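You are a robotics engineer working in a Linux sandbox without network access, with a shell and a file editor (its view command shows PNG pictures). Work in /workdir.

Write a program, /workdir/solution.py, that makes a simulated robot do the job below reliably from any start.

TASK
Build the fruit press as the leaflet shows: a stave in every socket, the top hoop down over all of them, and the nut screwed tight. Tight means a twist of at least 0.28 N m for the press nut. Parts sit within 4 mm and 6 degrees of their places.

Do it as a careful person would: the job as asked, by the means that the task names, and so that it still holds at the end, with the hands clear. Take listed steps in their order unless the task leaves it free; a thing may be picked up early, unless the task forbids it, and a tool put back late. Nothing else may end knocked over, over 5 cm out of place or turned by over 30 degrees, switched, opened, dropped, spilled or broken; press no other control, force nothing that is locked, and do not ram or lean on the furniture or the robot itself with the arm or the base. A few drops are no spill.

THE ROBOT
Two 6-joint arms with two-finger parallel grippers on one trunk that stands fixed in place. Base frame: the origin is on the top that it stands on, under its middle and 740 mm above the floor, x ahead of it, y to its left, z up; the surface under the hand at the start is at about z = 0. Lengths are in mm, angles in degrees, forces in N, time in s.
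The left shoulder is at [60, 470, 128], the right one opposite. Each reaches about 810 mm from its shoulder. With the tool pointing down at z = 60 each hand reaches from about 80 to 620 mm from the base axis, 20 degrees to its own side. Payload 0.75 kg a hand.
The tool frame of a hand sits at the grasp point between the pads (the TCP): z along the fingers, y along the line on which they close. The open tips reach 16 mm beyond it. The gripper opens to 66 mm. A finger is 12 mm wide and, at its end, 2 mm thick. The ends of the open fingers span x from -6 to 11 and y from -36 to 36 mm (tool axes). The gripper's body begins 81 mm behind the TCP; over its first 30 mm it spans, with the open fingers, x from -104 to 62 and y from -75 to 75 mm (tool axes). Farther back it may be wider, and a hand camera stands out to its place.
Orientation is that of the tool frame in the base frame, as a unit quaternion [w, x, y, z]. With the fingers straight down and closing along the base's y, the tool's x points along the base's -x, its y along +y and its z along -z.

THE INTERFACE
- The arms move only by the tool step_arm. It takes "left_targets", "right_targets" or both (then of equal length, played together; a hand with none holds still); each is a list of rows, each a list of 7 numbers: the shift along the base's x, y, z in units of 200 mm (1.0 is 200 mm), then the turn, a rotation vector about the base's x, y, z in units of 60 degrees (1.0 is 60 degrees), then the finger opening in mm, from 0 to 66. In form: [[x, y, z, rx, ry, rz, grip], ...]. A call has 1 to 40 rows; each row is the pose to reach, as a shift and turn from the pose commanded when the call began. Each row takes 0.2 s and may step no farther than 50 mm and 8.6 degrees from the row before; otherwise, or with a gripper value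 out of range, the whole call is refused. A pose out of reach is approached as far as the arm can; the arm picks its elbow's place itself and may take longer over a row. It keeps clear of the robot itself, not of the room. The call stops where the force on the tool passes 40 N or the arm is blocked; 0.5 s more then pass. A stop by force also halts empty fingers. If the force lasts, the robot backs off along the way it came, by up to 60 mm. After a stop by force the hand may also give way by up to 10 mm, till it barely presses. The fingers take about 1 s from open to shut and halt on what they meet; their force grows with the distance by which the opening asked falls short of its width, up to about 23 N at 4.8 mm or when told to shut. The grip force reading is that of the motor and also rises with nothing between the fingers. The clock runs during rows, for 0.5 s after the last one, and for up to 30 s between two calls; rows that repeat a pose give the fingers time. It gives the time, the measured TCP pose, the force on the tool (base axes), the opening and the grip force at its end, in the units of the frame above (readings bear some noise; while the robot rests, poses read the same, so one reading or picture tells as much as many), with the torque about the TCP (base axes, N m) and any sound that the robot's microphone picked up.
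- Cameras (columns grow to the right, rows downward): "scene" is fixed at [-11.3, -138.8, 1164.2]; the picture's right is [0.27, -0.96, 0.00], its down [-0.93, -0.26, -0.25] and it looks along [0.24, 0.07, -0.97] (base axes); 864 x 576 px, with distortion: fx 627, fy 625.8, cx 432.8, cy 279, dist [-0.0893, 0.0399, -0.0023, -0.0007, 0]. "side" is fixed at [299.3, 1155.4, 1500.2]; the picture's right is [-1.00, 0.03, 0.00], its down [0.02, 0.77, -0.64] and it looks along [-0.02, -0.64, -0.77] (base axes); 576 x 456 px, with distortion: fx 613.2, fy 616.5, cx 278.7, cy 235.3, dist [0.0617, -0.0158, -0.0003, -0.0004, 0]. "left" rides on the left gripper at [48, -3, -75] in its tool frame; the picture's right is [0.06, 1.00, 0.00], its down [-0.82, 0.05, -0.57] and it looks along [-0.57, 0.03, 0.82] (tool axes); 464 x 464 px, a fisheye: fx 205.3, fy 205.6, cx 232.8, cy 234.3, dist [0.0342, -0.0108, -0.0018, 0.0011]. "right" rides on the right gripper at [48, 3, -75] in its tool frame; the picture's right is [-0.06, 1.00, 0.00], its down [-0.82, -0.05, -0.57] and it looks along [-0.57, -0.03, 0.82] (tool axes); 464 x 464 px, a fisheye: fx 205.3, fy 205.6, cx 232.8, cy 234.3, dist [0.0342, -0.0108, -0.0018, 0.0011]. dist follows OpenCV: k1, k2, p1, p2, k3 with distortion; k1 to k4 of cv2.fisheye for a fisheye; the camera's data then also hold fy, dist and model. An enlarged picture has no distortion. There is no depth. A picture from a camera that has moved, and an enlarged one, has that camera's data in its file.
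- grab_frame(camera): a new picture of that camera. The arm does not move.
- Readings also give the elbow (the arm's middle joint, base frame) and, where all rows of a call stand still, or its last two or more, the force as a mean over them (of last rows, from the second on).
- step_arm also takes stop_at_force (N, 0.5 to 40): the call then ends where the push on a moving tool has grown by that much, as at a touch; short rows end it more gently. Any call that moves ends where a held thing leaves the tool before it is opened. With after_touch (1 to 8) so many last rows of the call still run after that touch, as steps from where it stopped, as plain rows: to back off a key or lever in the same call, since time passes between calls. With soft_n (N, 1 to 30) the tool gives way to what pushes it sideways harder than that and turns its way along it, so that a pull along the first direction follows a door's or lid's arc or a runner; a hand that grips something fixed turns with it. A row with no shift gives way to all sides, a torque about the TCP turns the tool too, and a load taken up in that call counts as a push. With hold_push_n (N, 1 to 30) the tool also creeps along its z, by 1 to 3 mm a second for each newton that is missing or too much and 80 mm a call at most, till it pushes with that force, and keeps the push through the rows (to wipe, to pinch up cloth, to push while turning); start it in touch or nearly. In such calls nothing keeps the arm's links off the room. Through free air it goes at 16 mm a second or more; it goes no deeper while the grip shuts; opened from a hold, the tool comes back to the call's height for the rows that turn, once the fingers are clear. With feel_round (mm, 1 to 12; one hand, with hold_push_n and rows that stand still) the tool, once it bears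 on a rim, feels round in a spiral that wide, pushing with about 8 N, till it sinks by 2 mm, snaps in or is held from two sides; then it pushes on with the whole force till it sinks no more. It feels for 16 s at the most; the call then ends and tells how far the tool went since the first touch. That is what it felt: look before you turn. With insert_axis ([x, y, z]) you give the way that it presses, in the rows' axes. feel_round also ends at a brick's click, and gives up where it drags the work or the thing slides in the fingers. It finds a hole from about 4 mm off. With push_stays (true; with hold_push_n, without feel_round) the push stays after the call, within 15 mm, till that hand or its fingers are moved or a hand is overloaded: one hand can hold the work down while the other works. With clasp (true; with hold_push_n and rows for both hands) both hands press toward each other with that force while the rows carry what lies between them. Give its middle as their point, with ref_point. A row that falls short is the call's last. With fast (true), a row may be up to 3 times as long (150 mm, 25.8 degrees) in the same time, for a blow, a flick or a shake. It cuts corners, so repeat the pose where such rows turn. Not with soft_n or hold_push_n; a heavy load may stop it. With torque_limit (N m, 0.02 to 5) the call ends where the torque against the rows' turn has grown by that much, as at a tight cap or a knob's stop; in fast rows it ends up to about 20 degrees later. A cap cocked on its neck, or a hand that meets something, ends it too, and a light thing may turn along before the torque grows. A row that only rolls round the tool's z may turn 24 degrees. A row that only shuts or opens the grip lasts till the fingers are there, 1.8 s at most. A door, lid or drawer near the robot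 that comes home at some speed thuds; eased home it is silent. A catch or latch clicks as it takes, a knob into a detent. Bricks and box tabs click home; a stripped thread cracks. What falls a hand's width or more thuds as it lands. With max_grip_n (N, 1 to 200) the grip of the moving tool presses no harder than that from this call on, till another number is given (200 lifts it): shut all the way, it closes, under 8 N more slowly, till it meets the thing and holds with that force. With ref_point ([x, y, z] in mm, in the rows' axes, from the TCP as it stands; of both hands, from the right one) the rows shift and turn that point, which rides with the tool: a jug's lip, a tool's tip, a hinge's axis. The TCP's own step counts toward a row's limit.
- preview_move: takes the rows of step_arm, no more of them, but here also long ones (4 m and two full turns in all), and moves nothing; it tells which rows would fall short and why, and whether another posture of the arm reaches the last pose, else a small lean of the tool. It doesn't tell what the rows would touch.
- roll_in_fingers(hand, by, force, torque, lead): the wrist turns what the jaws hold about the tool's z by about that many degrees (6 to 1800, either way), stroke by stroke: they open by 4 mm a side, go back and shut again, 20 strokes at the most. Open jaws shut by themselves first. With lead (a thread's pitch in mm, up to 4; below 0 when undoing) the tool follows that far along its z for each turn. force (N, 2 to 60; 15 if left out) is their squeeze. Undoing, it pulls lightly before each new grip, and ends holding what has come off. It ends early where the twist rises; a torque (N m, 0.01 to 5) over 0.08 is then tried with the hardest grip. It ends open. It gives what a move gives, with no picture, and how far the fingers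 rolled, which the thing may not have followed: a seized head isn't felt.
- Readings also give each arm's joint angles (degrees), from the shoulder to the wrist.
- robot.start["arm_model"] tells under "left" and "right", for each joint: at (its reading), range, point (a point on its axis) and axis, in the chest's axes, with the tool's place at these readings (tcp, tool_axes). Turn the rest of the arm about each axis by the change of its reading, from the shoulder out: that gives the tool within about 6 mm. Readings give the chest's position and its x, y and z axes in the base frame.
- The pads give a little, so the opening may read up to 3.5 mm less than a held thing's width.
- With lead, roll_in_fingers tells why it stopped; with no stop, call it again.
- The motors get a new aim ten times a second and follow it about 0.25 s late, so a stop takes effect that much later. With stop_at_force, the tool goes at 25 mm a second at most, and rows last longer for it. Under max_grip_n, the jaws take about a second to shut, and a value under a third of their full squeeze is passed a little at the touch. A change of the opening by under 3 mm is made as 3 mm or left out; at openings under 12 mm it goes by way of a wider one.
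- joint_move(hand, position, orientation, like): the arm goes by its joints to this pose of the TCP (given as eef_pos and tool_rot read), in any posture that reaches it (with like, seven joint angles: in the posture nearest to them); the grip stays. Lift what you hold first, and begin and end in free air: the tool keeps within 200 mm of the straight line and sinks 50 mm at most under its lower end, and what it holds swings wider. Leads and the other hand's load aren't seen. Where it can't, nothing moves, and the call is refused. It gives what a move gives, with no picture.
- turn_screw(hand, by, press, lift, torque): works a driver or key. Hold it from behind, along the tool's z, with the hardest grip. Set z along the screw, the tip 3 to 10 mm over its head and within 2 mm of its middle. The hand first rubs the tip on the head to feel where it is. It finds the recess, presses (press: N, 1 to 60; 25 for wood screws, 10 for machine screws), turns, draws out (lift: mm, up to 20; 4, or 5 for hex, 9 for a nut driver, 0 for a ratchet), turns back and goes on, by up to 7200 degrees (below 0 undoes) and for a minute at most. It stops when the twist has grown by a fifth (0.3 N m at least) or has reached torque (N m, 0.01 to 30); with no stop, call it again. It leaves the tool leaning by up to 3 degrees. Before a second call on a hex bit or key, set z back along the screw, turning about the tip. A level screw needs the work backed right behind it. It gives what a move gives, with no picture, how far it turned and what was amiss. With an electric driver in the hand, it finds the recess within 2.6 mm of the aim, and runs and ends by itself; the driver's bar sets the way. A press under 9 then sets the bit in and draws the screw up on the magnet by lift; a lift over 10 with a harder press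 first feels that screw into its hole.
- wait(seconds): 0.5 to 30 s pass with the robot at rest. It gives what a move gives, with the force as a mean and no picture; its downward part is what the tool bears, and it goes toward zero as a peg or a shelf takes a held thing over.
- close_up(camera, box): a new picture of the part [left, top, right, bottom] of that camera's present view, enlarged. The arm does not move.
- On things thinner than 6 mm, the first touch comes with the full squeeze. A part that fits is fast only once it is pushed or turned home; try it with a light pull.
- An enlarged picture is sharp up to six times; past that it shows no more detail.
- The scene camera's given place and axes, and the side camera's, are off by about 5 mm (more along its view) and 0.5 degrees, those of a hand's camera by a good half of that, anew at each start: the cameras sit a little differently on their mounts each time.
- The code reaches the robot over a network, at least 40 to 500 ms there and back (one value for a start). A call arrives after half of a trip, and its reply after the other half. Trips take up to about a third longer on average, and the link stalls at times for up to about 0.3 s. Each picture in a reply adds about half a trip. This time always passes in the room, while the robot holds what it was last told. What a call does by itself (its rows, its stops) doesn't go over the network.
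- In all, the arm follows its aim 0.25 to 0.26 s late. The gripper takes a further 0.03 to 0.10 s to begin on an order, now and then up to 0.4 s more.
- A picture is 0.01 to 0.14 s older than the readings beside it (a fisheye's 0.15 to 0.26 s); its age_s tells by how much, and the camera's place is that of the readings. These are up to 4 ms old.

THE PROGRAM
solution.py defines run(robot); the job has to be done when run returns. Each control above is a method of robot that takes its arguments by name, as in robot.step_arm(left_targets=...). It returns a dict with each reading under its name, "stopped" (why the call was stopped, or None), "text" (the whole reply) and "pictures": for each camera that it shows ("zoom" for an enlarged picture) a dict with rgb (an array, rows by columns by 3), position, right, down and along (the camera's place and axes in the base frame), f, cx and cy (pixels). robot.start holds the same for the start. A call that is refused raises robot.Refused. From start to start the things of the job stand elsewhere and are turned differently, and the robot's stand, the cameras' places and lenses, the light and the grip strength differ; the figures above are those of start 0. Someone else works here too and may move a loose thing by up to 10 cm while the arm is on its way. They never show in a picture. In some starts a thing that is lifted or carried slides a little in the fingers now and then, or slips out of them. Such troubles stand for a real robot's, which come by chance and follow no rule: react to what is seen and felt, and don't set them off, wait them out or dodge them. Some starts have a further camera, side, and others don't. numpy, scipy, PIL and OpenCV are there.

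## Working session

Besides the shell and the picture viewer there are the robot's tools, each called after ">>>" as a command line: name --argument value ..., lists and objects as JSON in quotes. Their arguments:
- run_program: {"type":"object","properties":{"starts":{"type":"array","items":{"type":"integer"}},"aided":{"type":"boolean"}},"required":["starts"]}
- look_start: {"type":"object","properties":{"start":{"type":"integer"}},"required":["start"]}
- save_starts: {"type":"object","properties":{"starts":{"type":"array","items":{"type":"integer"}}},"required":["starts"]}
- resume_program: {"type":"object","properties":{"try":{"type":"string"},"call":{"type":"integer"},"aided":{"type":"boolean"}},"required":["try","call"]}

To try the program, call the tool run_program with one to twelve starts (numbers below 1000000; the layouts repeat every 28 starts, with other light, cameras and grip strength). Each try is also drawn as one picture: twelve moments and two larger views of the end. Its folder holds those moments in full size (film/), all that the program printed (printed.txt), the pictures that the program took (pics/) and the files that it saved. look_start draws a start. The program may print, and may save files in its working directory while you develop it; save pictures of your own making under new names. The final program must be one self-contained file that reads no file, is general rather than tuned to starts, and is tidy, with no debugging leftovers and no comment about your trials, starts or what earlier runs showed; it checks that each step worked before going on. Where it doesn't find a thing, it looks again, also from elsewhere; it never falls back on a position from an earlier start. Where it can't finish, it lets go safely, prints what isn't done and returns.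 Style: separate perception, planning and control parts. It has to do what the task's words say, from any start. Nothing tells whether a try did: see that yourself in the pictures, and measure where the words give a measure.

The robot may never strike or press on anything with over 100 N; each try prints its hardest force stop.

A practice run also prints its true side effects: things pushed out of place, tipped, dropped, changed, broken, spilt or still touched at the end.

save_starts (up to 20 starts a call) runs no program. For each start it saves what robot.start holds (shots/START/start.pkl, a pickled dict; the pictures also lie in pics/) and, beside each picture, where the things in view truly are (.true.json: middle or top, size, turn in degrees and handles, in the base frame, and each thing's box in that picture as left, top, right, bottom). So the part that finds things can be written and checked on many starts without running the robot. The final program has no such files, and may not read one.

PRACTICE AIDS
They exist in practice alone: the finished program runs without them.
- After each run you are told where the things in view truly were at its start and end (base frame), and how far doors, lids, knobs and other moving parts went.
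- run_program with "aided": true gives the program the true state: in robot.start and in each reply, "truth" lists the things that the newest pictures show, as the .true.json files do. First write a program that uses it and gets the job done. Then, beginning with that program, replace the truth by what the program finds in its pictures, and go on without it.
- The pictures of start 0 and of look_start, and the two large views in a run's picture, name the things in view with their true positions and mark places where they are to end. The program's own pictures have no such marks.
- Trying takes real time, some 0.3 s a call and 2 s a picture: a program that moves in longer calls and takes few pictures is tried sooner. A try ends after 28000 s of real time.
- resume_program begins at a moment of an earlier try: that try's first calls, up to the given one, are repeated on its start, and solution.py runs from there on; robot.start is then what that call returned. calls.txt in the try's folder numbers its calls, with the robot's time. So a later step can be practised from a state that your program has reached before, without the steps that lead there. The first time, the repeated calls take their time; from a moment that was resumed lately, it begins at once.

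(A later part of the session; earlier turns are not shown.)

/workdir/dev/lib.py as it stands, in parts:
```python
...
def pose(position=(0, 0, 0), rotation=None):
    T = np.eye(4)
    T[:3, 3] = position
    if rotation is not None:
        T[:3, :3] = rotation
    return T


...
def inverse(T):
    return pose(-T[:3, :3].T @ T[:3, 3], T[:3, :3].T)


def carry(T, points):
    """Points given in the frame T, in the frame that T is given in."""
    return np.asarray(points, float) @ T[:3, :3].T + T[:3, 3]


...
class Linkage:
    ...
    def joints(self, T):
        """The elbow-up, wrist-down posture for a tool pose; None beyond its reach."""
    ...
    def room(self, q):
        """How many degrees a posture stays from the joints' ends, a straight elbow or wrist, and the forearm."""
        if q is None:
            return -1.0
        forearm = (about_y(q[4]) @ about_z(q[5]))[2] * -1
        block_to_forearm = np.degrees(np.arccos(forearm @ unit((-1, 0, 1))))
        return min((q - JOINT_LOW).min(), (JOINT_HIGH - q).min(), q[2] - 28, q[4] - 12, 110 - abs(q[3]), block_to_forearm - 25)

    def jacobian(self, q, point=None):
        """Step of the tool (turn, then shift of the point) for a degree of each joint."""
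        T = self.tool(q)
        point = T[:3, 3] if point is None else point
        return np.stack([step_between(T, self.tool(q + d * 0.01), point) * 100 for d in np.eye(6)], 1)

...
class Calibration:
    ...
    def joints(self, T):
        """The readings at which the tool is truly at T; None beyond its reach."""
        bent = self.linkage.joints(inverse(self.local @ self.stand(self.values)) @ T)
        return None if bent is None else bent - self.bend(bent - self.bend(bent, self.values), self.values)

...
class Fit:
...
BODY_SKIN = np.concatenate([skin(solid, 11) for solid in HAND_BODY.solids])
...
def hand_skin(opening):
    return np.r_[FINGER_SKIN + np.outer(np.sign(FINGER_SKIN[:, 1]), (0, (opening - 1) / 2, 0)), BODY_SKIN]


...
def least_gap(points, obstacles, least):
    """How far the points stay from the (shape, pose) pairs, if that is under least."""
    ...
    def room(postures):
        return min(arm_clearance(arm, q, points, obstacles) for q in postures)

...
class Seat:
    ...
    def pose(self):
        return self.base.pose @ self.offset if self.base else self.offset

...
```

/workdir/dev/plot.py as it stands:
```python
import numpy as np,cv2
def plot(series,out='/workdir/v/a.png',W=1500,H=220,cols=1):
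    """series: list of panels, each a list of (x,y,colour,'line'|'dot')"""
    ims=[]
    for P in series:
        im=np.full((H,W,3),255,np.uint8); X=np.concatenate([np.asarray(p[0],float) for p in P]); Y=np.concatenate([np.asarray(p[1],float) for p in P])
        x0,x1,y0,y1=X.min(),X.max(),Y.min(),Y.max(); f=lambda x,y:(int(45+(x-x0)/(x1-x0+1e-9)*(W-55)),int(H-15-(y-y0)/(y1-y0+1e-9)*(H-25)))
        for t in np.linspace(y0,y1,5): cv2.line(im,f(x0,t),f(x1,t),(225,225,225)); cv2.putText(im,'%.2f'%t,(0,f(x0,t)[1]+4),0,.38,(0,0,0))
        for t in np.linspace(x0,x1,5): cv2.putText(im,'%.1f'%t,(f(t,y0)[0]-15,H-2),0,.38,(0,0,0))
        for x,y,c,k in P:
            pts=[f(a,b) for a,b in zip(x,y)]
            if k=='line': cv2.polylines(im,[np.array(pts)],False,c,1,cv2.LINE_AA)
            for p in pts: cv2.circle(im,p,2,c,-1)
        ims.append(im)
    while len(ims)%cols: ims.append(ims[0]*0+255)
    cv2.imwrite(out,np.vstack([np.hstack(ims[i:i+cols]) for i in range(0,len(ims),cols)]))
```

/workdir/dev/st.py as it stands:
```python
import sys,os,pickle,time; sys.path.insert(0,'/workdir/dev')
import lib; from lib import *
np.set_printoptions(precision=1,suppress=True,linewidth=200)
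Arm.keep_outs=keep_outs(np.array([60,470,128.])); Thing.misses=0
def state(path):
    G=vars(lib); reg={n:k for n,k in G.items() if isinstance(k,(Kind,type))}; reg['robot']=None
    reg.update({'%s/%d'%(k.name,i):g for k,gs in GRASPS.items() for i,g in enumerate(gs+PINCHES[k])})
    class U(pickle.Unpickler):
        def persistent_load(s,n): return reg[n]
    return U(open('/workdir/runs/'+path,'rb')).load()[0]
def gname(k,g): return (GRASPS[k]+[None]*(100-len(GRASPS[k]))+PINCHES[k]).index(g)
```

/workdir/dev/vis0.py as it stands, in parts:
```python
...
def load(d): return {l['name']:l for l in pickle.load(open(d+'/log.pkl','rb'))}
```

View /workdir/runs/039_start858195/film.png

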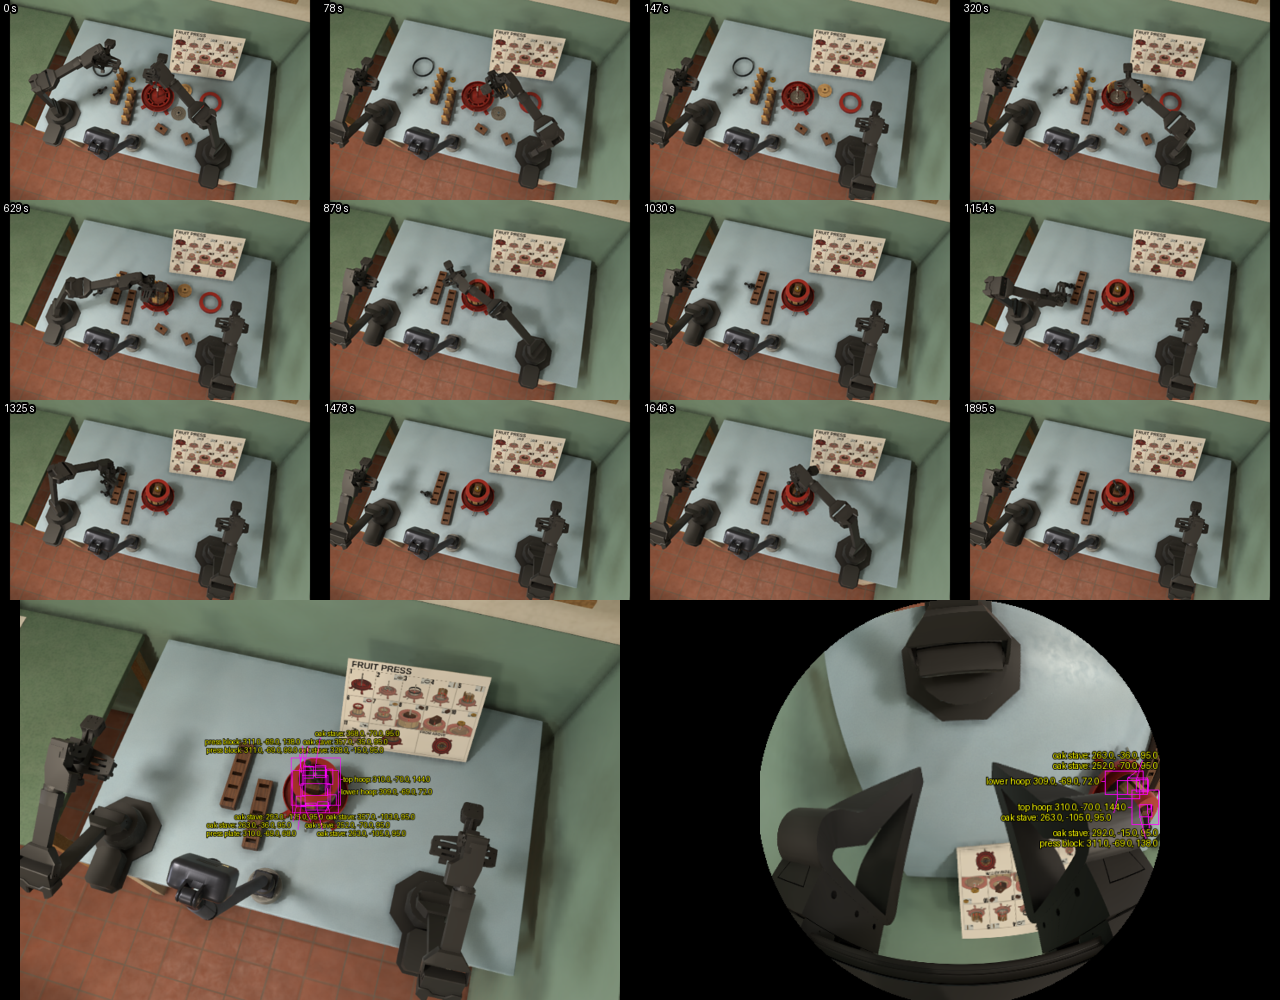

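```bash
cd /workdir/runs/039_start858195; awk '$2>920 && $2<1640 {printf "%s:%s:%s ", $1,int($2),substr($4,1,4)}' calls.txt | fold -w 200; echo; ls pics | grep png | tr '\n' ' ' | fold -w 200 | tail -12; cat pics/833_zoom.json
```

```text
497:920:step 498:921:step 499:921:clos 500:923:step 501:925:step 502:925:clos 503:926:step 504:928:step 505:930:step 506:930:clos 507:933:step 508:936:step 509:937:step 510:938:step 511:942:step 512:9
43:join 513:943:grab 514:943:grab 515:944:clos 516:961:clos 517:962:clos 518:969:clos 519:970:clos 520:983:step 521:984:step 522:984:grab 523:985:clos 524:1000:step 525:1001:step 526:1001:clos 527:100
3:step 528:1005:step 529:1005:clos 530:1006:step 531:1007:step 532:1010:step 533:1010:clos 534:1013:step 535:1018:step 536:1021:step 537:1022:step 538:1024:step 539:1029:step 540:1030:join 541:1030:gr
ab 542:1030:grab 543:1030:clos 544:1049:clos 545:1051:clos 546:1054:clos 547:1060:step 548:1061:step 549:1061:grab 550:1061:clos 551:1073:step 552:1075:step 553:1076:step 554:1076:clos 555:1078:step 5
56:1080:step 557:1080:clos 558:1081:step 559:1091:step 560:1095:step 561:1096:join 562:1096:grab 563:1096:grab 564:1096:clos 565:1115:clos 566:1123:clos 567:1135:step 568:1136:step 569:1136:grab 570:1
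137:clos 571:1152:step 572:1154:step 573:1155:step 574:1155:clos 575:1157:step 576:1158:step 577:1159:clos 578:1160:step 579:1169:step 580:1174:step 581:1174:join 582:1175:grab 583:1175:grab 584:1175:
clos 585:1194:clos 586:1202:clos 587:1215:step 588:1216:step 589:1216:grab 590:1216:clos 591:1231:step 592:1233:step 593:1234:step 594:1234:clos 595:1236:step 596:1238:step 597:1238:clos 598:1240:step
 599:1249:step 600:1253:step 601:1254:join 602:1254:grab 603:1254:grab 604:1255:clos 605:1273:clos 606:1281:clos 607:1292:step 608:1293:step 609:1293:grab 610:1294:clos 611:1313:step 612:1314:step 613
:1314:clos 614:1316:step 615:1318:step 616:1318:clos 617:1319:step 618:1320:step 619:1325:step 620:1326:step 621:1328:step 622:1330:step 623:1335:step 624:1335:grab 625:1335:clos 626:1355:clos 627:135
5:clos 628:1364:clos 629:1374:step 630:1375:step 631:1375:grab 632:1376:clos 633:1386:step 634:1387:step 635:1387:clos 636:1389:step 637:1391:step 638:1398:step 639:1399:join 640:1399:grab 641:1400:gr
ab 642:1400:clos 643:1418:clos 644:1426:clos 645:1438:step 646:1439:step 647:1440:grab 648:1440:clos 649:1456:step 650:1458:step 651:1459:step 652:1459:clos 653:1461:step 654:1463:step 655:1473:step 6
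56:1477:step 657:1477:join 658:1478:grab 659:1478:grab 660:1478:clos 661:1497:clos 662:1505:clos 663:1517:step 664:1518:step 665:1518:grab 666:1519:clos 667:1533:step 668:1534:step 669:1535:step 670:1
535:clos 671:1537:step 672:1539:step 673:1539:clos 674:1540:step 675:1541:step 676:1542:step 677:1545:step 678:1545:clos 679:1554:step 680:1556:step 681:1558:step 682:1559:step 683:1561:step 684:1561:
clos 685:1563:clos 686:1572:step 687:1580:step 688:1581:step 689:1581:clos 690:1582:step 691:1584:step 692:1584:clos 693:1586:step 694:1588:step 695:1588:clos 696:1593:step 697:1593:clos 698:1594:grab
 699:1597:step 700:1598:step 701:1599:step 702:1600:step 703:1601:step 704:1602:step 705:1603:step 706:1605:step 707:1606:step 708:1607:step 709:1609:step 710:1609:clos 711:1615:step 712:1616:step 713
:1616:grab 714:1617:clos 715:1619:step 716:1621:step 717:1625:step 718:1626:step 719:1628:step 720:1628:clos 721:1634:step 722:1636:step 
 268_zoom.png 279_zoom.png 283_zoom.png 284_zoom.png 287_zoom.png 290_zoom.png 293_zoom.png 294_right.png 303_zoom.png 304_zoom.png 309_zoom.png 310_zoom.png 313_zoom.png 317_zoom.png 320_zoom.png 321
_left.png 331_zoom.png 334_zoom.png 335_zoom.png 338_zoom.png 343_zoom.png 345_zoom.png 346_left.png 351_zoom.png 360_zoom.png 369_zoom.png 372_zoom.png 373_zoom.png 376_zoom.png 380_zoom.png 383_zoom
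.png 384_left.png 393_zoom.png 396_zoom.png 397_zoom.png 400_zoom.png 404_zoom.png 407_zoom.png 408_left.png 420_zoom.png 424_zoom.png 427_zoom.png 433_zoom.png 435_zoom.png 436_right.png 443_zoom.png
 447_zoom.png 450_zoom.png 454_zoom.png 456_zoom.png 457_right.png 469_zoom.png 473_zoom.png 476_zoom.png 481_zoom.png 483_zoom.png 484_right.png 496_zoom.png 500_zoom.png 503_zoom.png 507_zoom.png 50
9_zoom.png 510_right.png 518_zoom.png 521_zoom.png 525_zoom.png 529_zoom.png 531_zoom.png 532_right.png 544_zoom.png 548_zoom.png 551_zoom.png 556_zoom.png 563_scene.png 564_scene.png 565_zoom.png 566
_zoom.png 567_zoom.png 568_zoom.png 569_zoom.png 572_left.png 573_zoom.png 577_zoom.png 580_zoom.png 584_zoom.png 592_scene.png 593_scene.png 594_zoom.png 595_zoom.png 596_zoom.png 597_zoom.png 600_le
ft.png 601_zoom.png 605_zoom.png 608_zoom.png 614_scene.png 615_scene.png 616_zoom.png 617_zoom.png 618_zoom.png 621_left.png 622_zoom.png 627_zoom.png 630_zoom.png 635_scene.png 636_scene.png 637_zoo
m.png 638_zoom.png 639_zoom.png 642_left.png 643_zoom.png 647_zoom.png 651_zoom.png 656_scene.png 657_scene.png 658_zoom.png 659_zoom.png 660_zoom.png 663_left.png 664_zoom.png 667_zoom.png 670_zoom.p
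ng 679_scene.png 680_zoom.png 681_zoom.png 682_zoom.png 683_zoom.png 686_left.png 687_zoom.png 690_zoom.png 695_scene.png 696_scene.png 697_zoom.png 698_zoom.png 699_zoom.png 702_left.png 703_zoom.png
 707_zoom.png 714_scene.png 715_scene.png 716_zoom.png 717_zoom.png 718_zoom.png 721_left.png 722_zoom.png 726_zoom.png 729_zoom.png 734_zoom.png 741_zoom.png 742_zoom.png 746_zoom.png 749_zoom.png 75
2_zoom.png 754_zoom.png 755_right.png 767_zoom.png 770_right.png 771_zoom.png 777_zoom.png 784_zoom.png 790_zoom.png 796_zoom.png 802_zoom.png 808_zoom.png 815_zoom.png 821_zoom.png 827_zoom.png 833_z
oom.png 840_zoom.png 846_zoom.png 860_zoom.png {"position": [275.3, -38.0, 295.5], "right": [0.6793, 0.7337, 0.0118], "down": [0.6081, -0.5718, 0.5507], "along": [0.4108, -0.367, -0.8346], "f": 460.3, "cx": 275.0, "cy": 374.2, "age_s": 0.163}
```

```bash
cd /workdir; cat > dev/pics.py <<'E'
import sys,glob,cv2,numpy as np
d=glob.glob('/workdir/runs/%s*/pics'%sys.argv[1])[0]; ims=[]
for n in sys.argv[2:]:
    f=glob.glob('%s/%s_*.png'%(d,n))[0]; im=cv2.imread(f); h=330; im=cv2.resize(im,(int(im.shape[1]*h/im.shape[0]),h),interpolation=cv2.INTER_AREA)
    c=np.zeros((h,400,3),np.uint8); o=max(0,(im.shape[1]-400)//2); w=min(400,im.shape[1]); c[:,:w]=im[:,o:o+w]
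    cv2.putText(c,n,(4,18),0,0.6,(255,0,255),2); ims.append(c)
while len(ims)%5: ims.append(ims[0]*0)
cv2.imwrite('/workdir/v/a.png',np.vstack([np.hstack(ims[i:i+5]) for i in range(0,len(ims),5)]))
E
python3 dev/pics.py 039_start858195 548 551 556 573 577 580 584 601 605 608 622 627 630 651 667 670 687 690 707 729
```

```text
(no output)
```

View /workdir/v/a.png

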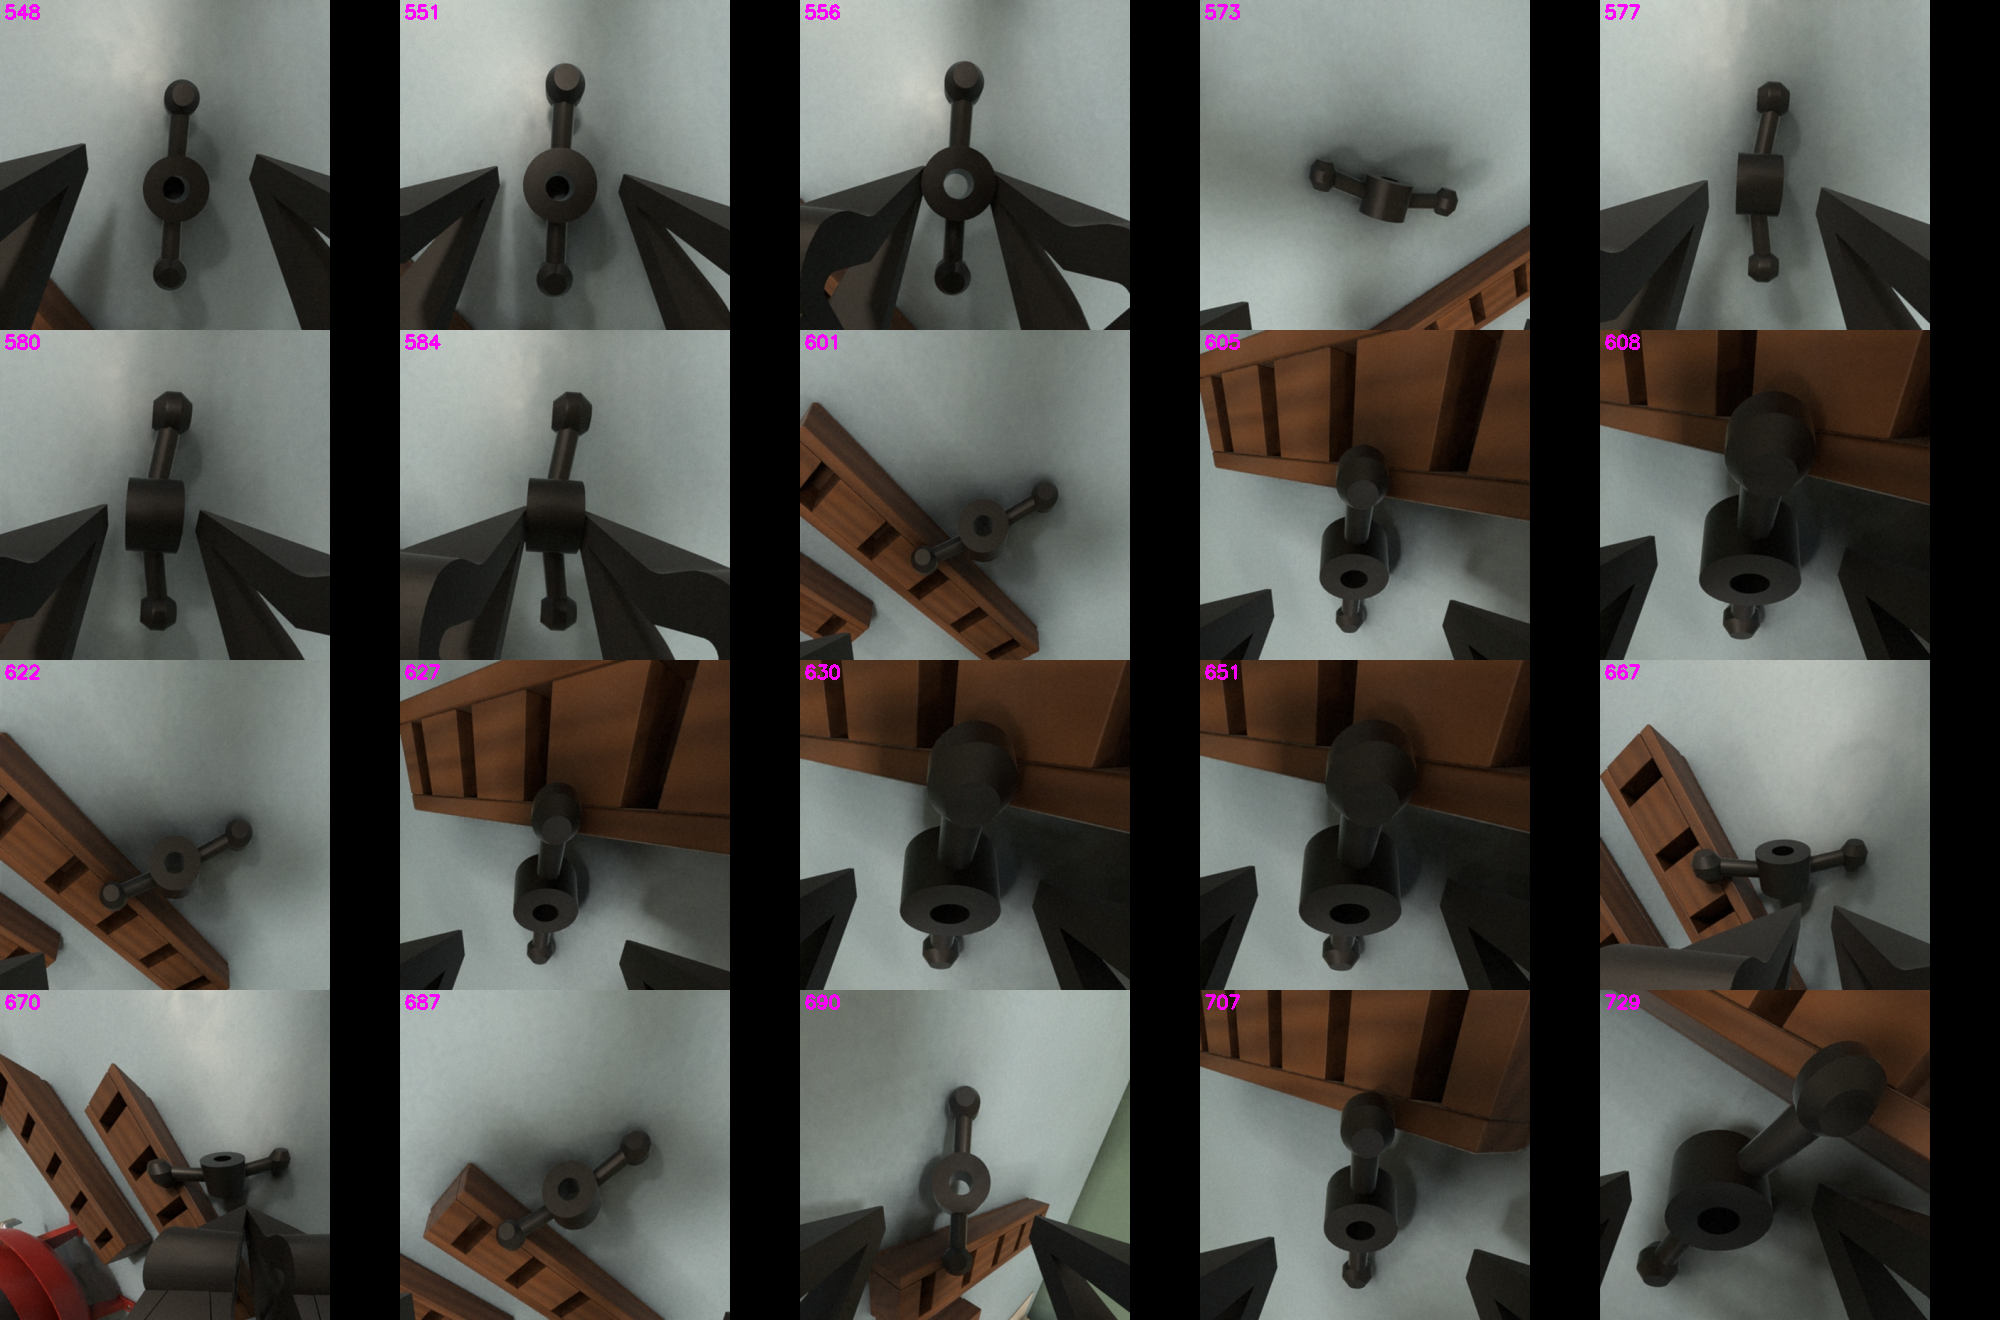

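```bash
cd /workdir/dev; export OMP_NUM_THREADS=1 PYTHONPATH=/workdir/dev:$PYTHONPATH; cat > /tmp/t.py <<'E'
from st import *
import json
b=state('036_start73/state_138.pkl'); arm=b.arms[0]
d='/workdir/runs/039_start858195/pics/'
def cam(n):
    j=json.load(open(d+n+'.json')); u,_,vt=np.linalg.svd(np.stack([j['right'],j['down'],j['along']],1)); return pose(j['position'],u@vt)
for n in '551_zoom 580_zoom 605_zoom 608_zoom 630_zoom 651_zoom 667_zoom 670_zoom 690_zoom 707_zoom 726_zoom 729_zoom'.split():
    T=cam(n)@inverse(arm.given_mount); q=arm.linkage.joints(T)
    J=arm.linkage.jacobian(q); Jm=np.r_[J[:3],J[3:]*180/np.pi/1000]
    print(n,T[:3,3],'z',T[:3,2].round(2)*100,'q',q,'room %.0f'%arm.linkage.room(q),'lowest %.0f'%carry(T,hand_skin(56))[:,2].min(),'body %.0f'%carry(T,BODY_SKIN)[:,2].min(),'sv',np.linalg.svd(Jm)[1][-1].round(3), 'keep',least_gap(carry(T,hand_skin(56)),arm.keep_outs,99).round())
E
python3 /tmp/t.py; cat /workdir/runs/039_start858195/printed.txt | cut -c1-200
```

```text
Setback: the left arm was stopped: stopped in row 6 (left hand): the held thing left the tool; the commanded pose is now the measured one
Setback: the left arm was stopped: stopped in row 19 (left hand): the held thing left the tool; the commanded pose is now the measured one
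Setback: the left arm was stopped: stopped in row 2 (left hand): the force on the tool passed its limit at 40 N (the readings are from after the stop); the commanded pose is now the measured one
Setback: the left arm was stopped: stopped in row 2 (left hand): the force on the tool passed its limit at 40 N (the readings are from after the stop); the commanded pose is now the measured one
Setback: the left arm was stopped: stopped in row 2 (left hand): the force on the tool passed its limit at 40 N (the readings are from after the stop); the commanded pose is now the measured one
Setback: the left arm was stopped: stopped in row 5 (left hand): the force on the tool passed its limit at 54 N (the readings are from after the stop); the commanded pose is now the measured one
Setback: the left arm was stopped: stopped in row 6 (left hand): the force on the tool passed its limit at 50 N (the readings are from after the stop); the commanded pose is now the measured one
The press is built and its nut is tight.Traceback (most recent call last):
  File "/tmp/t.py", line 10, in <module>
    print(n,T[:3,3],'z',T[:3,2].round(2)*100,'q',q,'room %.0f'%arm.linkage.room(q),'lowest %.0f'%carry(T,hand_skin(56))[:,2].min(),'body %.0f'%carry(T,BODY_SKIN)[:,2].min(),'sv',np.linalg.svd(Jm)[1][-1].round(3), 'keep',least_gap(carry(T,hand_skin(56)),arm.keep_outs,99).round())
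                                                                                                                                                                                                                            ^^^^^^^^^^^^^^^^^^^^^^^^^^^^^^^^^^^^^^^^^^^^^^^^^^^^^^^^
AttributeError: 'int' object has no attribute 'round'
```

```bash
cd /workdir; md5sum solution.py; ls runs | tail -15; cat dev/pics.py; for d in runs/039_*; do echo $d; ls $d/pics | tail -4; tail -4 $d/printed.txt; done
```

```text
feffa02bc401c03df800337ae903c4fc  solution.py
036_start73
037_start73
038_start73
039_start132654
039_start181668
039_start30967
039_start610102
039_start628631
039_start747989
039_start793270
039_start855657
039_start858195
039_start860796
039_start900590
039_start962907
import sys,glob,cv2,numpy as np
d=glob.glob('/workdir/runs/%s*/pics'%sys.argv[1])[0]; ims=[]
for n in sys.argv[2:]:
    f=glob.glob('%s/%s_*.png'%(d,n))[0]; im=cv2.imread(f); h=330; im=cv2.resize(im,(int(im.shape[1]*h/im.shape[0]),h),interpolation=cv2.INTER_AREA)
    c=np.zeros((h,400,3),np.uint8); o=max(0,(im.shape[1]-400)//2); w=min(400,im.shape[1]); c[:,:w]=im[:,o:o+w]
    cv2.putText(c,n,(4,18),0,0.6,(255,0,255),2); ims.append(c)
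while len(ims)%5: ims.append(ims[0]*0)
cv2.imwrite('/workdir/v/a.png',np.vstack([np.hstack(ims[i:i+5]) for i in range(0,len(ims),5)]))
runs/039_start132654
621_zoom.json
621_zoom.png
634_zoom.json
634_zoom.png
The press is built and its nut is tight.
runs/039_start181668
631_zoom.json
631_zoom.png
645_zoom.json
645_zoom.png
The press is built and its nut is tight.
runs/039_start30967
622_zoom.json
622_zoom.png
637_zoom.json
637_zoom.png
The press is built and its nut is tight.
runs/039_start610102
640_zoom.json
640_zoom.png
653_zoom.json
653_zoom.png
Setback: the press block has moved
The press is built and its nut is tight.
runs/039_start628631
607_zoom.json
607_zoom.png
620_zoom.json
620_zoom.png
The press is built and its nut is tight.
runs/039_start747989
659_zoom.json
659_zoom.png
671_zoom.json
671_zoom.png
Setback: the top hoop has moved
The press is built and its nut is tight.
runs/039_start793270
707_zoom.json
707_zoom.png
719_zoom.json
719_zoom.png
The press is built and its nut is tight.
runs/039_start855657
642_zoom.json
642_zoom.png
656_zoom.json
656_zoom.png
The press is built and its nut is tight.
runs/039_start858195
846_zoom.json
846_zoom.png
860_zoom.json
860_zoom.png
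Setback: the left arm was stopped: stopped in row 2 (left hand): the force on the tool passed its limit at 40 N (the readings are from after the stop); the commanded pose is now the measured one
Setback: the left arm was stopped: stopped in row 5 (left hand): the force on the tool passed its limit at 54 N (the readings are from after the stop); the commanded pose is now the measured one
Setback: the left arm was stopped: stopped in row 6 (left hand): the force on the tool passed its limit at 50 N (the readings are from after the stop); the commanded pose is now the measured one
The press is built and its nut is tight.
runs/039_start860796
639_zoom.json
639_zoom.png
653_zoom.json
653_zoom.png
The press is built and its nut is tight.
runs/039_start900590
637_zoom.json
637_zoom.png
651_zoom.json
651_zoom.png
The press is built and its nut is tight.
runs/039_start962907
682_zoom.json
682_zoom.png
694_zoom.json
694_zoom.png
The press is built and its nut is tight.
```

```bash
cd /workdir; cat > /tmp/s.py <<'E'
import glob,cv2,numpy as np,os
ims=[]
for d in sorted(glob.glob('/workdir/runs/039_*')):
    fs=sorted(glob.glob(d+'/pics/*_zoom.png'))
    im=cv2.imread(fs[-1]); h=400
    im=cv2.resize(im,(int(im.shape[1]*h/im.shape[0]),h),interpolation=cv2.INTER_AREA)
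    c=np.zeros((h,420,3),np.uint8); o=max(0,(im.shape[1]-420)//2); w=min(420,im.shape[1]); c[:,:w]=im[:,o:o+w]
    cv2.putText(c,os.path.basename(d)[9:],(4,18),0,0.6,(255,0,255),2); ims.append(c)
cv2.imwrite('/workdir/v/a.png',np.vstack([np.hstack(ims[i:i+4]) for i in range(0,12,4)]))
E
python3 /tmp/s.py; ls runs/039_start858195 runs/039_start858195/film; cat runs/039_start858195/printed.txt; tail -30 runs/039_start860796/calls.txt
```

```text
runs/039_start858195:
calls.txt
film
film.png
pics
printed.txt
solution.py

runs/039_start858195/film:
00_0s.png
01_78s.png
02_147s.png
03_320s.png
04_629s.png
05_879s.png
06_1030s.png
07_1154s.png
08_1325s.png
09_1478s.png
10_1646s.png
11_1895s.png
Setback: the left arm was stopped: stopped in row 6 (left hand): the held thing left the tool; the commanded pose is now the measured one
Setback: the left arm was stopped: stopped in row 19 (left hand): the held thing left the tool; the commanded pose is now the measured one
Setback: the left arm was stopped: stopped in row 2 (left hand): the force on the tool passed its limit at 40 N (the readings are from after the stop); the commanded pose is now the measured one
Setback: the left arm was stopped: stopped in row 2 (left hand): the force on the tool passed its limit at 40 N (the readings are from after the stop); the commanded pose is now the measured one
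Setback: the left arm was stopped: stopped in row 2 (left hand): the force on the tool passed its limit at 40 N (the readings are from after the stop); the commanded pose is now the measured one
Setback: the left arm was stopped: stopped in row 5 (left hand): the force on the tool passed its limit at 54 N (the readings are from after the stop); the commanded pose is now the measured one
Setback: the left arm was stopped: stopped in row 6 (left hand): the force on the tool passed its limit at 50 N (the readings are from after the stop); the commanded pose is now the measured one
The press is built and its nut is tight.
572 1195.9 s step_arm
573 1196.1 s close_up
574 1202.5 s step_arm
575 1204.4 s step_arm
576 1215.1 s step_arm
577 1216.7 s step_arm
578 1218.6 s step_arm
579 1218.8 s close_up
580 1224.9 s step_arm
581 1226.8 s step_arm
582 1235.5 s step_arm
583 1237.0 s step_arm
584 1238.9 s step_arm
585 1239.1 s close_up
586 1245.2 s step_arm
587 1247.1 s step_arm
588 1252.2 s step_arm
589 1253.3 s step_arm
590 1254.4 s step_arm
591 1255.6 s step_arm
592 1256.6 s step_arm
593 1257.7 s step_arm
594 1258.8 s step_arm
595 1259.9 s step_arm
596 1261.0 s step_arm
597 1262.5 s step_arm
598 1264.4 s step_arm
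599 1264.5 s close_up
600 1272.6 s step_arm
601 1273.5 s joint_move
```

View /workdir/v/a.png

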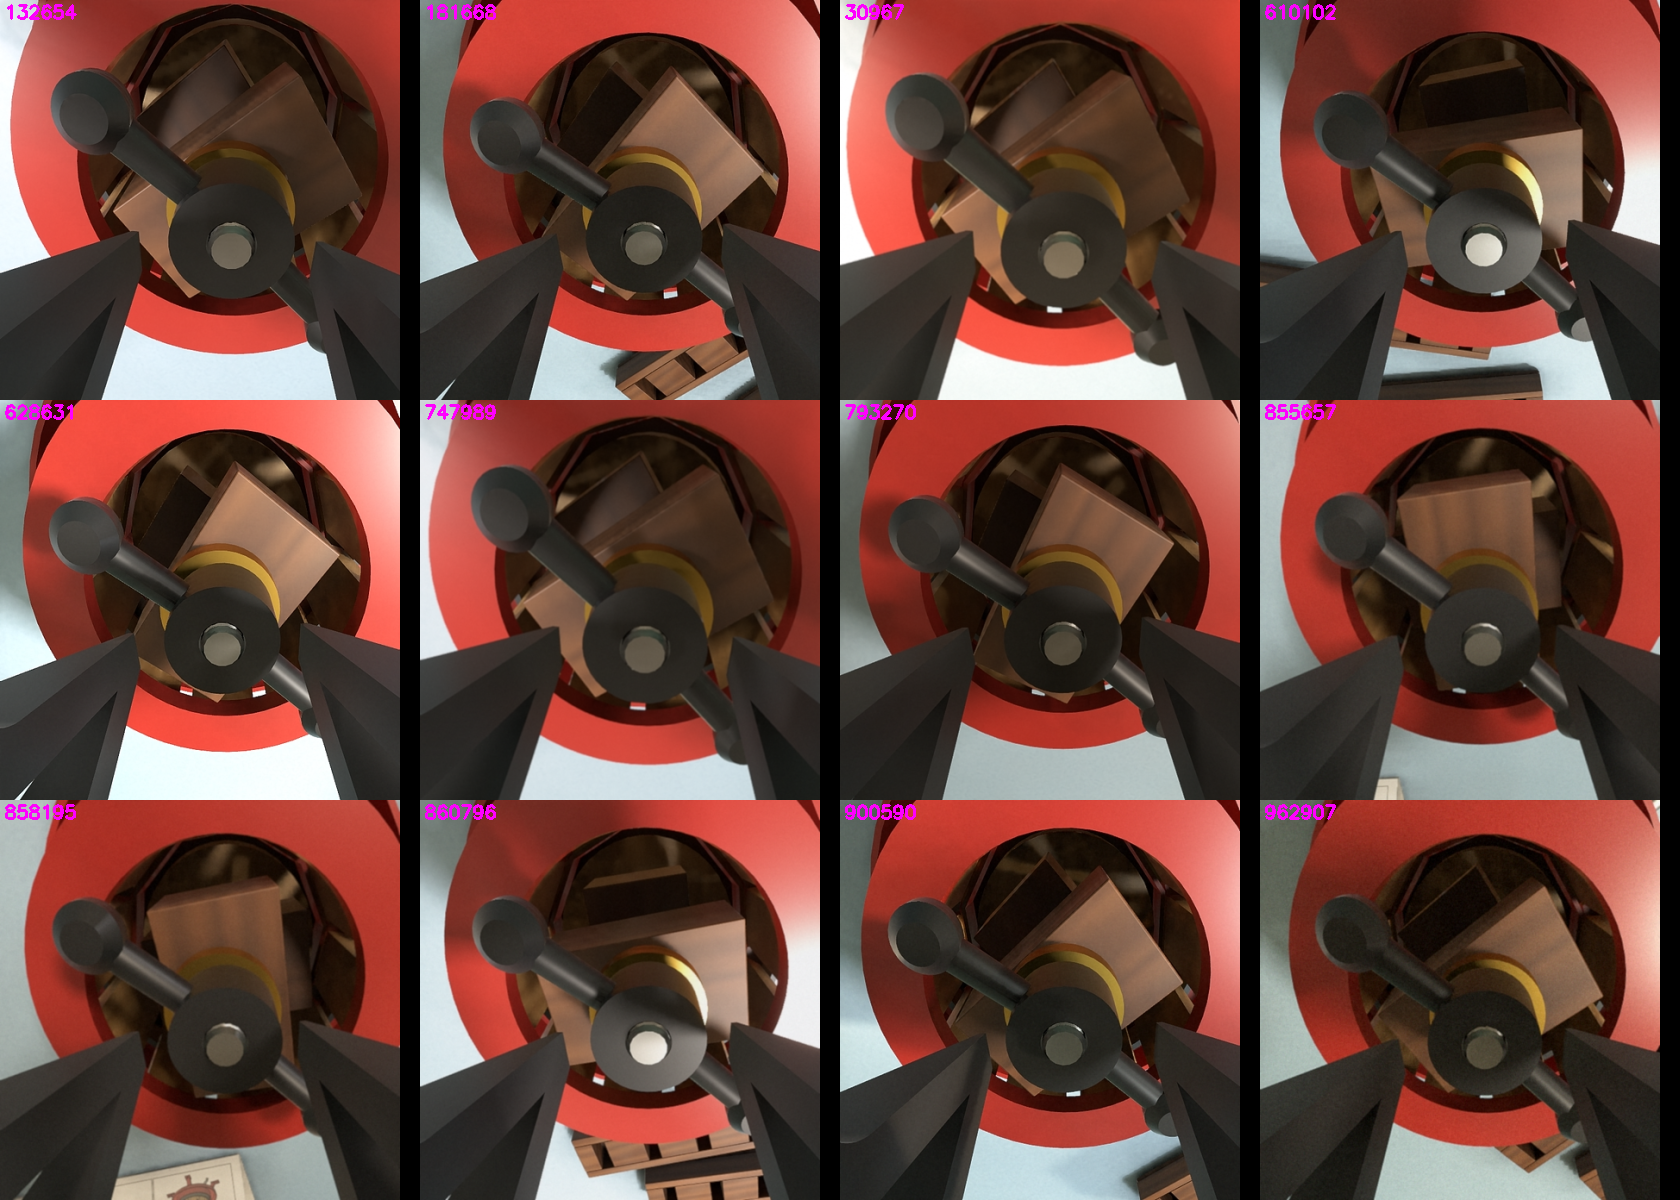

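```bash
cd /workdir; cat /tmp/t.py; grep -n "def tighten" -A75 solution.py | head -190
```

```text
from st import *
import json
b=state('036_start73/state_138.pkl'); arm=b.arms[0]
d='/workdir/runs/039_start858195/pics/'
def cam(n):
    j=json.load(open(d+n+'.json')); u,_,vt=np.linalg.svd(np.stack([j['right'],j['down'],j['along']],1)); return pose(j['position'],u@vt)
for n in '551_zoom 580_zoom 605_zoom 608_zoom 630_zoom 651_zoom 667_zoom 670_zoom 690_zoom 707_zoom 726_zoom 729_zoom'.split():
    T=cam(n)@inverse(arm.given_mount); q=arm.linkage.joints(T)
    J=arm.linkage.jacobian(q); Jm=np.r_[J[:3],J[3:]*180/np.pi/1000]
    print(n,T[:3,3],'z',T[:3,2].round(2)*100,'q',q,'room %.0f'%arm.linkage.room(q),'lowest %.0f'%carry(T,hand_skin(56))[:,2].min(),'body %.0f'%carry(T,BODY_SKIN)[:,2].min(),'sv',np.linalg.svd(Jm)[1][-1].round(3), 'keep',least_gap(carry(T,hand_skin(56)),arm.keep_outs,99).round())
2638:    def tighten(self):
2639-        """Screws the nut down till its twist rises, and sees that it has come down on the washer."""
2640-        nut = self.world.occupant(self.world.steps[-1][0])
2641-        arm = self.nearest(nut.pose[:3, 3])
2642-        self.travel(arm, spanner(arm, nut.pose, 42))
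2643-        arm.grip(42)
2644-        self.see_press(arm)
2645-        self.see_nut(arm, nut)
2646-        for _ in range(20):
2647-            resists = self.stroke(arm, nut)
2648-            self.see_nut(arm, nut)
2649-            if resists:
2650-                self.is_tight = nut.pose[2, 3] < NUT_SEAT + 5
2651-                return
2652-
2653-    def survey(self):
2654-        self.find(self.world.missing(*STOCK))
2655-        if self.world.press.pose is None:
2656-            raise Setback("the press is not to be seen")
2657-        for arm in self.arms:
2658-            self.calibrate(arm)
2659-
2660-    def build(self):
2661-        if not self.persist(self.survey, lambda: all(arm.calibration.is_made for arm in self.arms), 3):
2662-            raise Setback("the arms could not take their bearings")
2663-        for step in self.world.steps:
2664-            while seats := [seat for seat in step if not self.world.filled(seat)]:
2665-                self.fill(hardest(self.world, seats))
2666-        self.persist(self.tighten, lambda: self.is_tight, 4)
2667-
2668-    def withdraw(self):
2669-        """Leaves both hands empty and clear of the work."""
2670-        self.free_hands()
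2671-        for arm in self.arms * 2:
2672-            with contextlib.suppress(Setback):
2673-                self.park(arm)
2674-
2675-    def undone(self):
2676-        vacant = [f"a {seat.kind.name} is not fitted" for step in self.world.steps for seat in step if not self.world.filled(seat)]
2677-        return vacant + self.doubts + ([] if self.is_tight else ["the press nut is not tight"])
2678-
2679-
2680-def run(robot):
2681-    builder = Builder(robot)
2682-    try:
2683-        builder.build()
2684-    except TROUBLES as setback:
2685-        print(f"Stopped: {setback}")
2686-    finally:
2687-        builder.withdraw()
2688-    print("\n".join(f"Not done: {item}" for item in builder.undone()) or "The press is built and its nut is tight.")
```

```bash
cd /workdir; sed -n 555,720p runs/039_start858195/calls.txt | tr '\n' ';'; echo; ls runs/039_start858195/pics | grep png | awk -F_ '$1>=560' | tr '\n' ' '; cat runs/039_start858195/pics/630_zoom.json
```

```text
555 1078.3 s step_arm;556 1080.0 s step_arm;557 1080.1 s close_up;558 1081.6 s step_arm;559 1091.0 s step_arm;560 1095.3 s step_arm;561 1096.2 s joint_move;562 1096.3 s grab_frame;563 1096.5 s grab_frame;564 1096.7 s close_up;565 1115.3 s close_up;566 1123.2 s close_up;567 1135.6 s step_arm;568 1136.6 s step_arm;569 1136.8 s grab_frame;570 1137.3 s close_up;571 1152.3 s step_arm;572 1154.4 s step_arm;573 1155.4 s step_arm;574 1155.6 s close_up;575 1157.2 s step_arm;576 1158.9 s step_arm;577 1159.0 s close_up;578 1160.5 s step_arm;579 1169.8 s step_arm;580 1174.0 s step_arm;581 1174.9 s joint_move;582 1175.0 s grab_frame;583 1175.3 s grab_frame;584 1175.5 s close_up;585 1194.8 s close_up;586 1202.9 s close_up;587 1215.0 s step_arm;588 1216.0 s step_arm;589 1216.1 s grab_frame;590 1216.7 s close_up;591 1231.7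 s step_arm;592 1233.7 s step_arm;593 1234.7 s step_arm;594 1234.9 s close_up;595 1236.7 s step_arm;596 1238.4 s step_arm;597 1238.5 s close_up;598 1240.0 s step_arm;599 1249.4 s step_arm;600 1253.7 s step_arm;601 1254.5 s joint_move;602 1254.6 s grab_frame;603 1254.9 s grab_frame;604 1255.1 s close_up;605 1273.7 s close_up;606 1281.2 s close_up;607 1292.4 s step_arm;608 1293.4 s step_arm;609 1293.6 s grab_frame;610 1294.1 s close_up;611 1313.1 s step_arm;612 1314.2 s step_arm;613 1314.4 s close_up;614 1316.3 s step_arm;615 1318.2 s step_arm;616 1318.3 s close_up;617 1319.7 s step_arm;618 1320.7 s step_arm;619 1325.2 s step_arm;620 1326.2 s step_arm;621 1328.7 s step_arm;622 1330.8 s step_arm;623 1335.4 s step_arm;624 1335.5 s grab_frame;625 1335.8 s close_up;626 1355.0 s close_up;627 1355.8 s close_up;628 1364.1 s close_up;629 1374.6 s step_arm;630 1375.7 s step_arm;631 1375.8 s grab_frame;632 1376.4 s close_up;633 1386.6 s step_arm;634 1387.7 s step_arm;635 1387.8 s close_up;636 1389.7 s step_arm;637 1391.3 s step_arm;638 1398.8 s step_arm;639 1399.7 s joint_move;640 1399.9 s grab_frame;641 1400.1 s grab_frame;642 1400.3 s close_up;643 1418.6 s close_up;644 1426.8 s close_up;645 1438.8 s step_arm;646 1439.8 s step_arm;647 1440.0 s grab_frame;648 1440.5 s close_up;649 1456.6 s step_arm;650 1458.6 s step_arm;651 1459.7 s step_arm;652 1459.8 s close_up;653 1461.6 s step_arm;654 1463.5 s step_arm;655 1473.0 s step_arm;656 1477.0 s step_arm;657 1477.9 s joint_move;658 1478.0 s grab_frame;659 1478.3 s grab_frame;660 1478.5 s close_up;661 1497.1 s close_up;662 1505.2 s close_up;663 1517.3 s step_arm;664 1518.3 s step_arm;665 1518.4 s grab_frame;666 1519.0 s close_up;667 1533.2 s step_arm;668 1534.2 s step_arm;669 1535.2 s step_arm;670 1535.4 s close_up;671 1537.1 s step_arm;672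 1539.0 s step_arm;673 1539.1 s close_up;674 1540.4 s step_arm;675 1541.5 s step_arm;676 1542.5 s step_arm;677 1545.0 s step_arm;678 1545.1 s close_up;679 1554.8 s step_arm;680 1556.8 s step_arm;681 1558.7 s step_arm;682 1559.7 s step_arm;683 1561.6 s step_arm;684 1561.7 s close_up;685 1563.2 s close_up;686 1572.8 s step_arm;687 1580.2 s step_arm;688 1581.3 s step_arm;689 1581.4 s close_up;690 1582.9 s step_arm;691 1584.7 s step_arm;692 1584.9 s close_up;693 1586.3 s step_arm;694 1588.7 s step_arm;695 1588.9 s close_up;696 1593.5 s step_arm;697 1593.6 s close_up;698 1594.2 s grab_frame;699 1597.2 s step_arm;700 1598.7 s step_arm;701 1599.8 s step_arm;702 1600.8 s step_arm;703 1601.8 s step_arm;704 1602.9 s step_arm;705 1603.9 s step_arm;706 1605.8 s step_arm;707 1606.8 s step_arm;708 1607.9 s step_arm;709 1609.7 s step_arm;710 1609.8 s close_up;711 1615.1 s step_arm;712 1616.2 s step_arm;713 1616.3 s grab_frame;714 1617.6 s close_up;715 1619.3 s step_arm;716 1621.1 s step_arm;717 1625.2 s step_arm;718 1626.6 s step_arm;719 1628.5 s step_arm;720 1628.6 s close_up;
563_scene.png 564_scene.png 565_zoom.png 566_zoom.png 567_zoom.png 568_zoom.png 569_zoom.png 572_left.png 573_zoom.png 577_zoom.png 580_zoom.png 584_zoom.png 592_scene.png 593_scene.png 594_zoom.png 595_zoom.png 596_zoom.png 597_zoom.png 600_left.png 601_zoom.png 605_zoom.png 608_zoom.png 614_scene.png 615_scene.png 616_zoom.png 617_zoom.png 618_zoom.png 621_left.png 622_zoom.png 627_zoom.png 630_zoom.png 635_scene.png 636_scene.png 637_zoom.png 638_zoom.png 639_zoom.png 642_left.png 643_zoom.png 647_zoom.png 651_zoom.png 656_scene.png 657_scene.png 658_zoom.png 659_zoom.png 660_zoom.png 663_left.png 664_zoom.png 667_zoom.png 670_zoom.png 679_scene.png 680_zoom.png 681_zoom.png 682_zoom.png 683_zoom.png 686_left.png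 687_zoom.png 690_zoom.png 695_scene.png 696_scene.png 697_zoom.png 698_zoom.png 699_zoom.png 702_left.png 703_zoom.png 707_zoom.png 714_scene.png 715_scene.png 716_zoom.png 717_zoom.png 718_zoom.png 721_left.png 722_zoom.png 726_zoom.png 729_zoom.png 734_zoom.png 741_zoom.png 742_zoom.png 746_zoom.png 749_zoom.png 752_zoom.png 754_zoom.png 755_right.png 767_zoom.png 770_right.png 771_zoom.png 777_zoom.png 784_zoom.png 790_zoom.png 796_zoom.png 802_zoom.png 808_zoom.png 815_zoom.png 821_zoom.png 827_zoom.png 833_zoom.png 840_zoom.png 846_zoom.png 860_zoom.png {"position": [261.6, 202.8, 89.5], "right": [-0.6835, -0.0952, -0.7237], "down": [-0.5006, 0.7827, 0.3698], "along": [0.5312, 0.6151, -0.5826], "f": 407.2, "cx": 186.3, "cy": 391.6, "age_s": 0.223}
```

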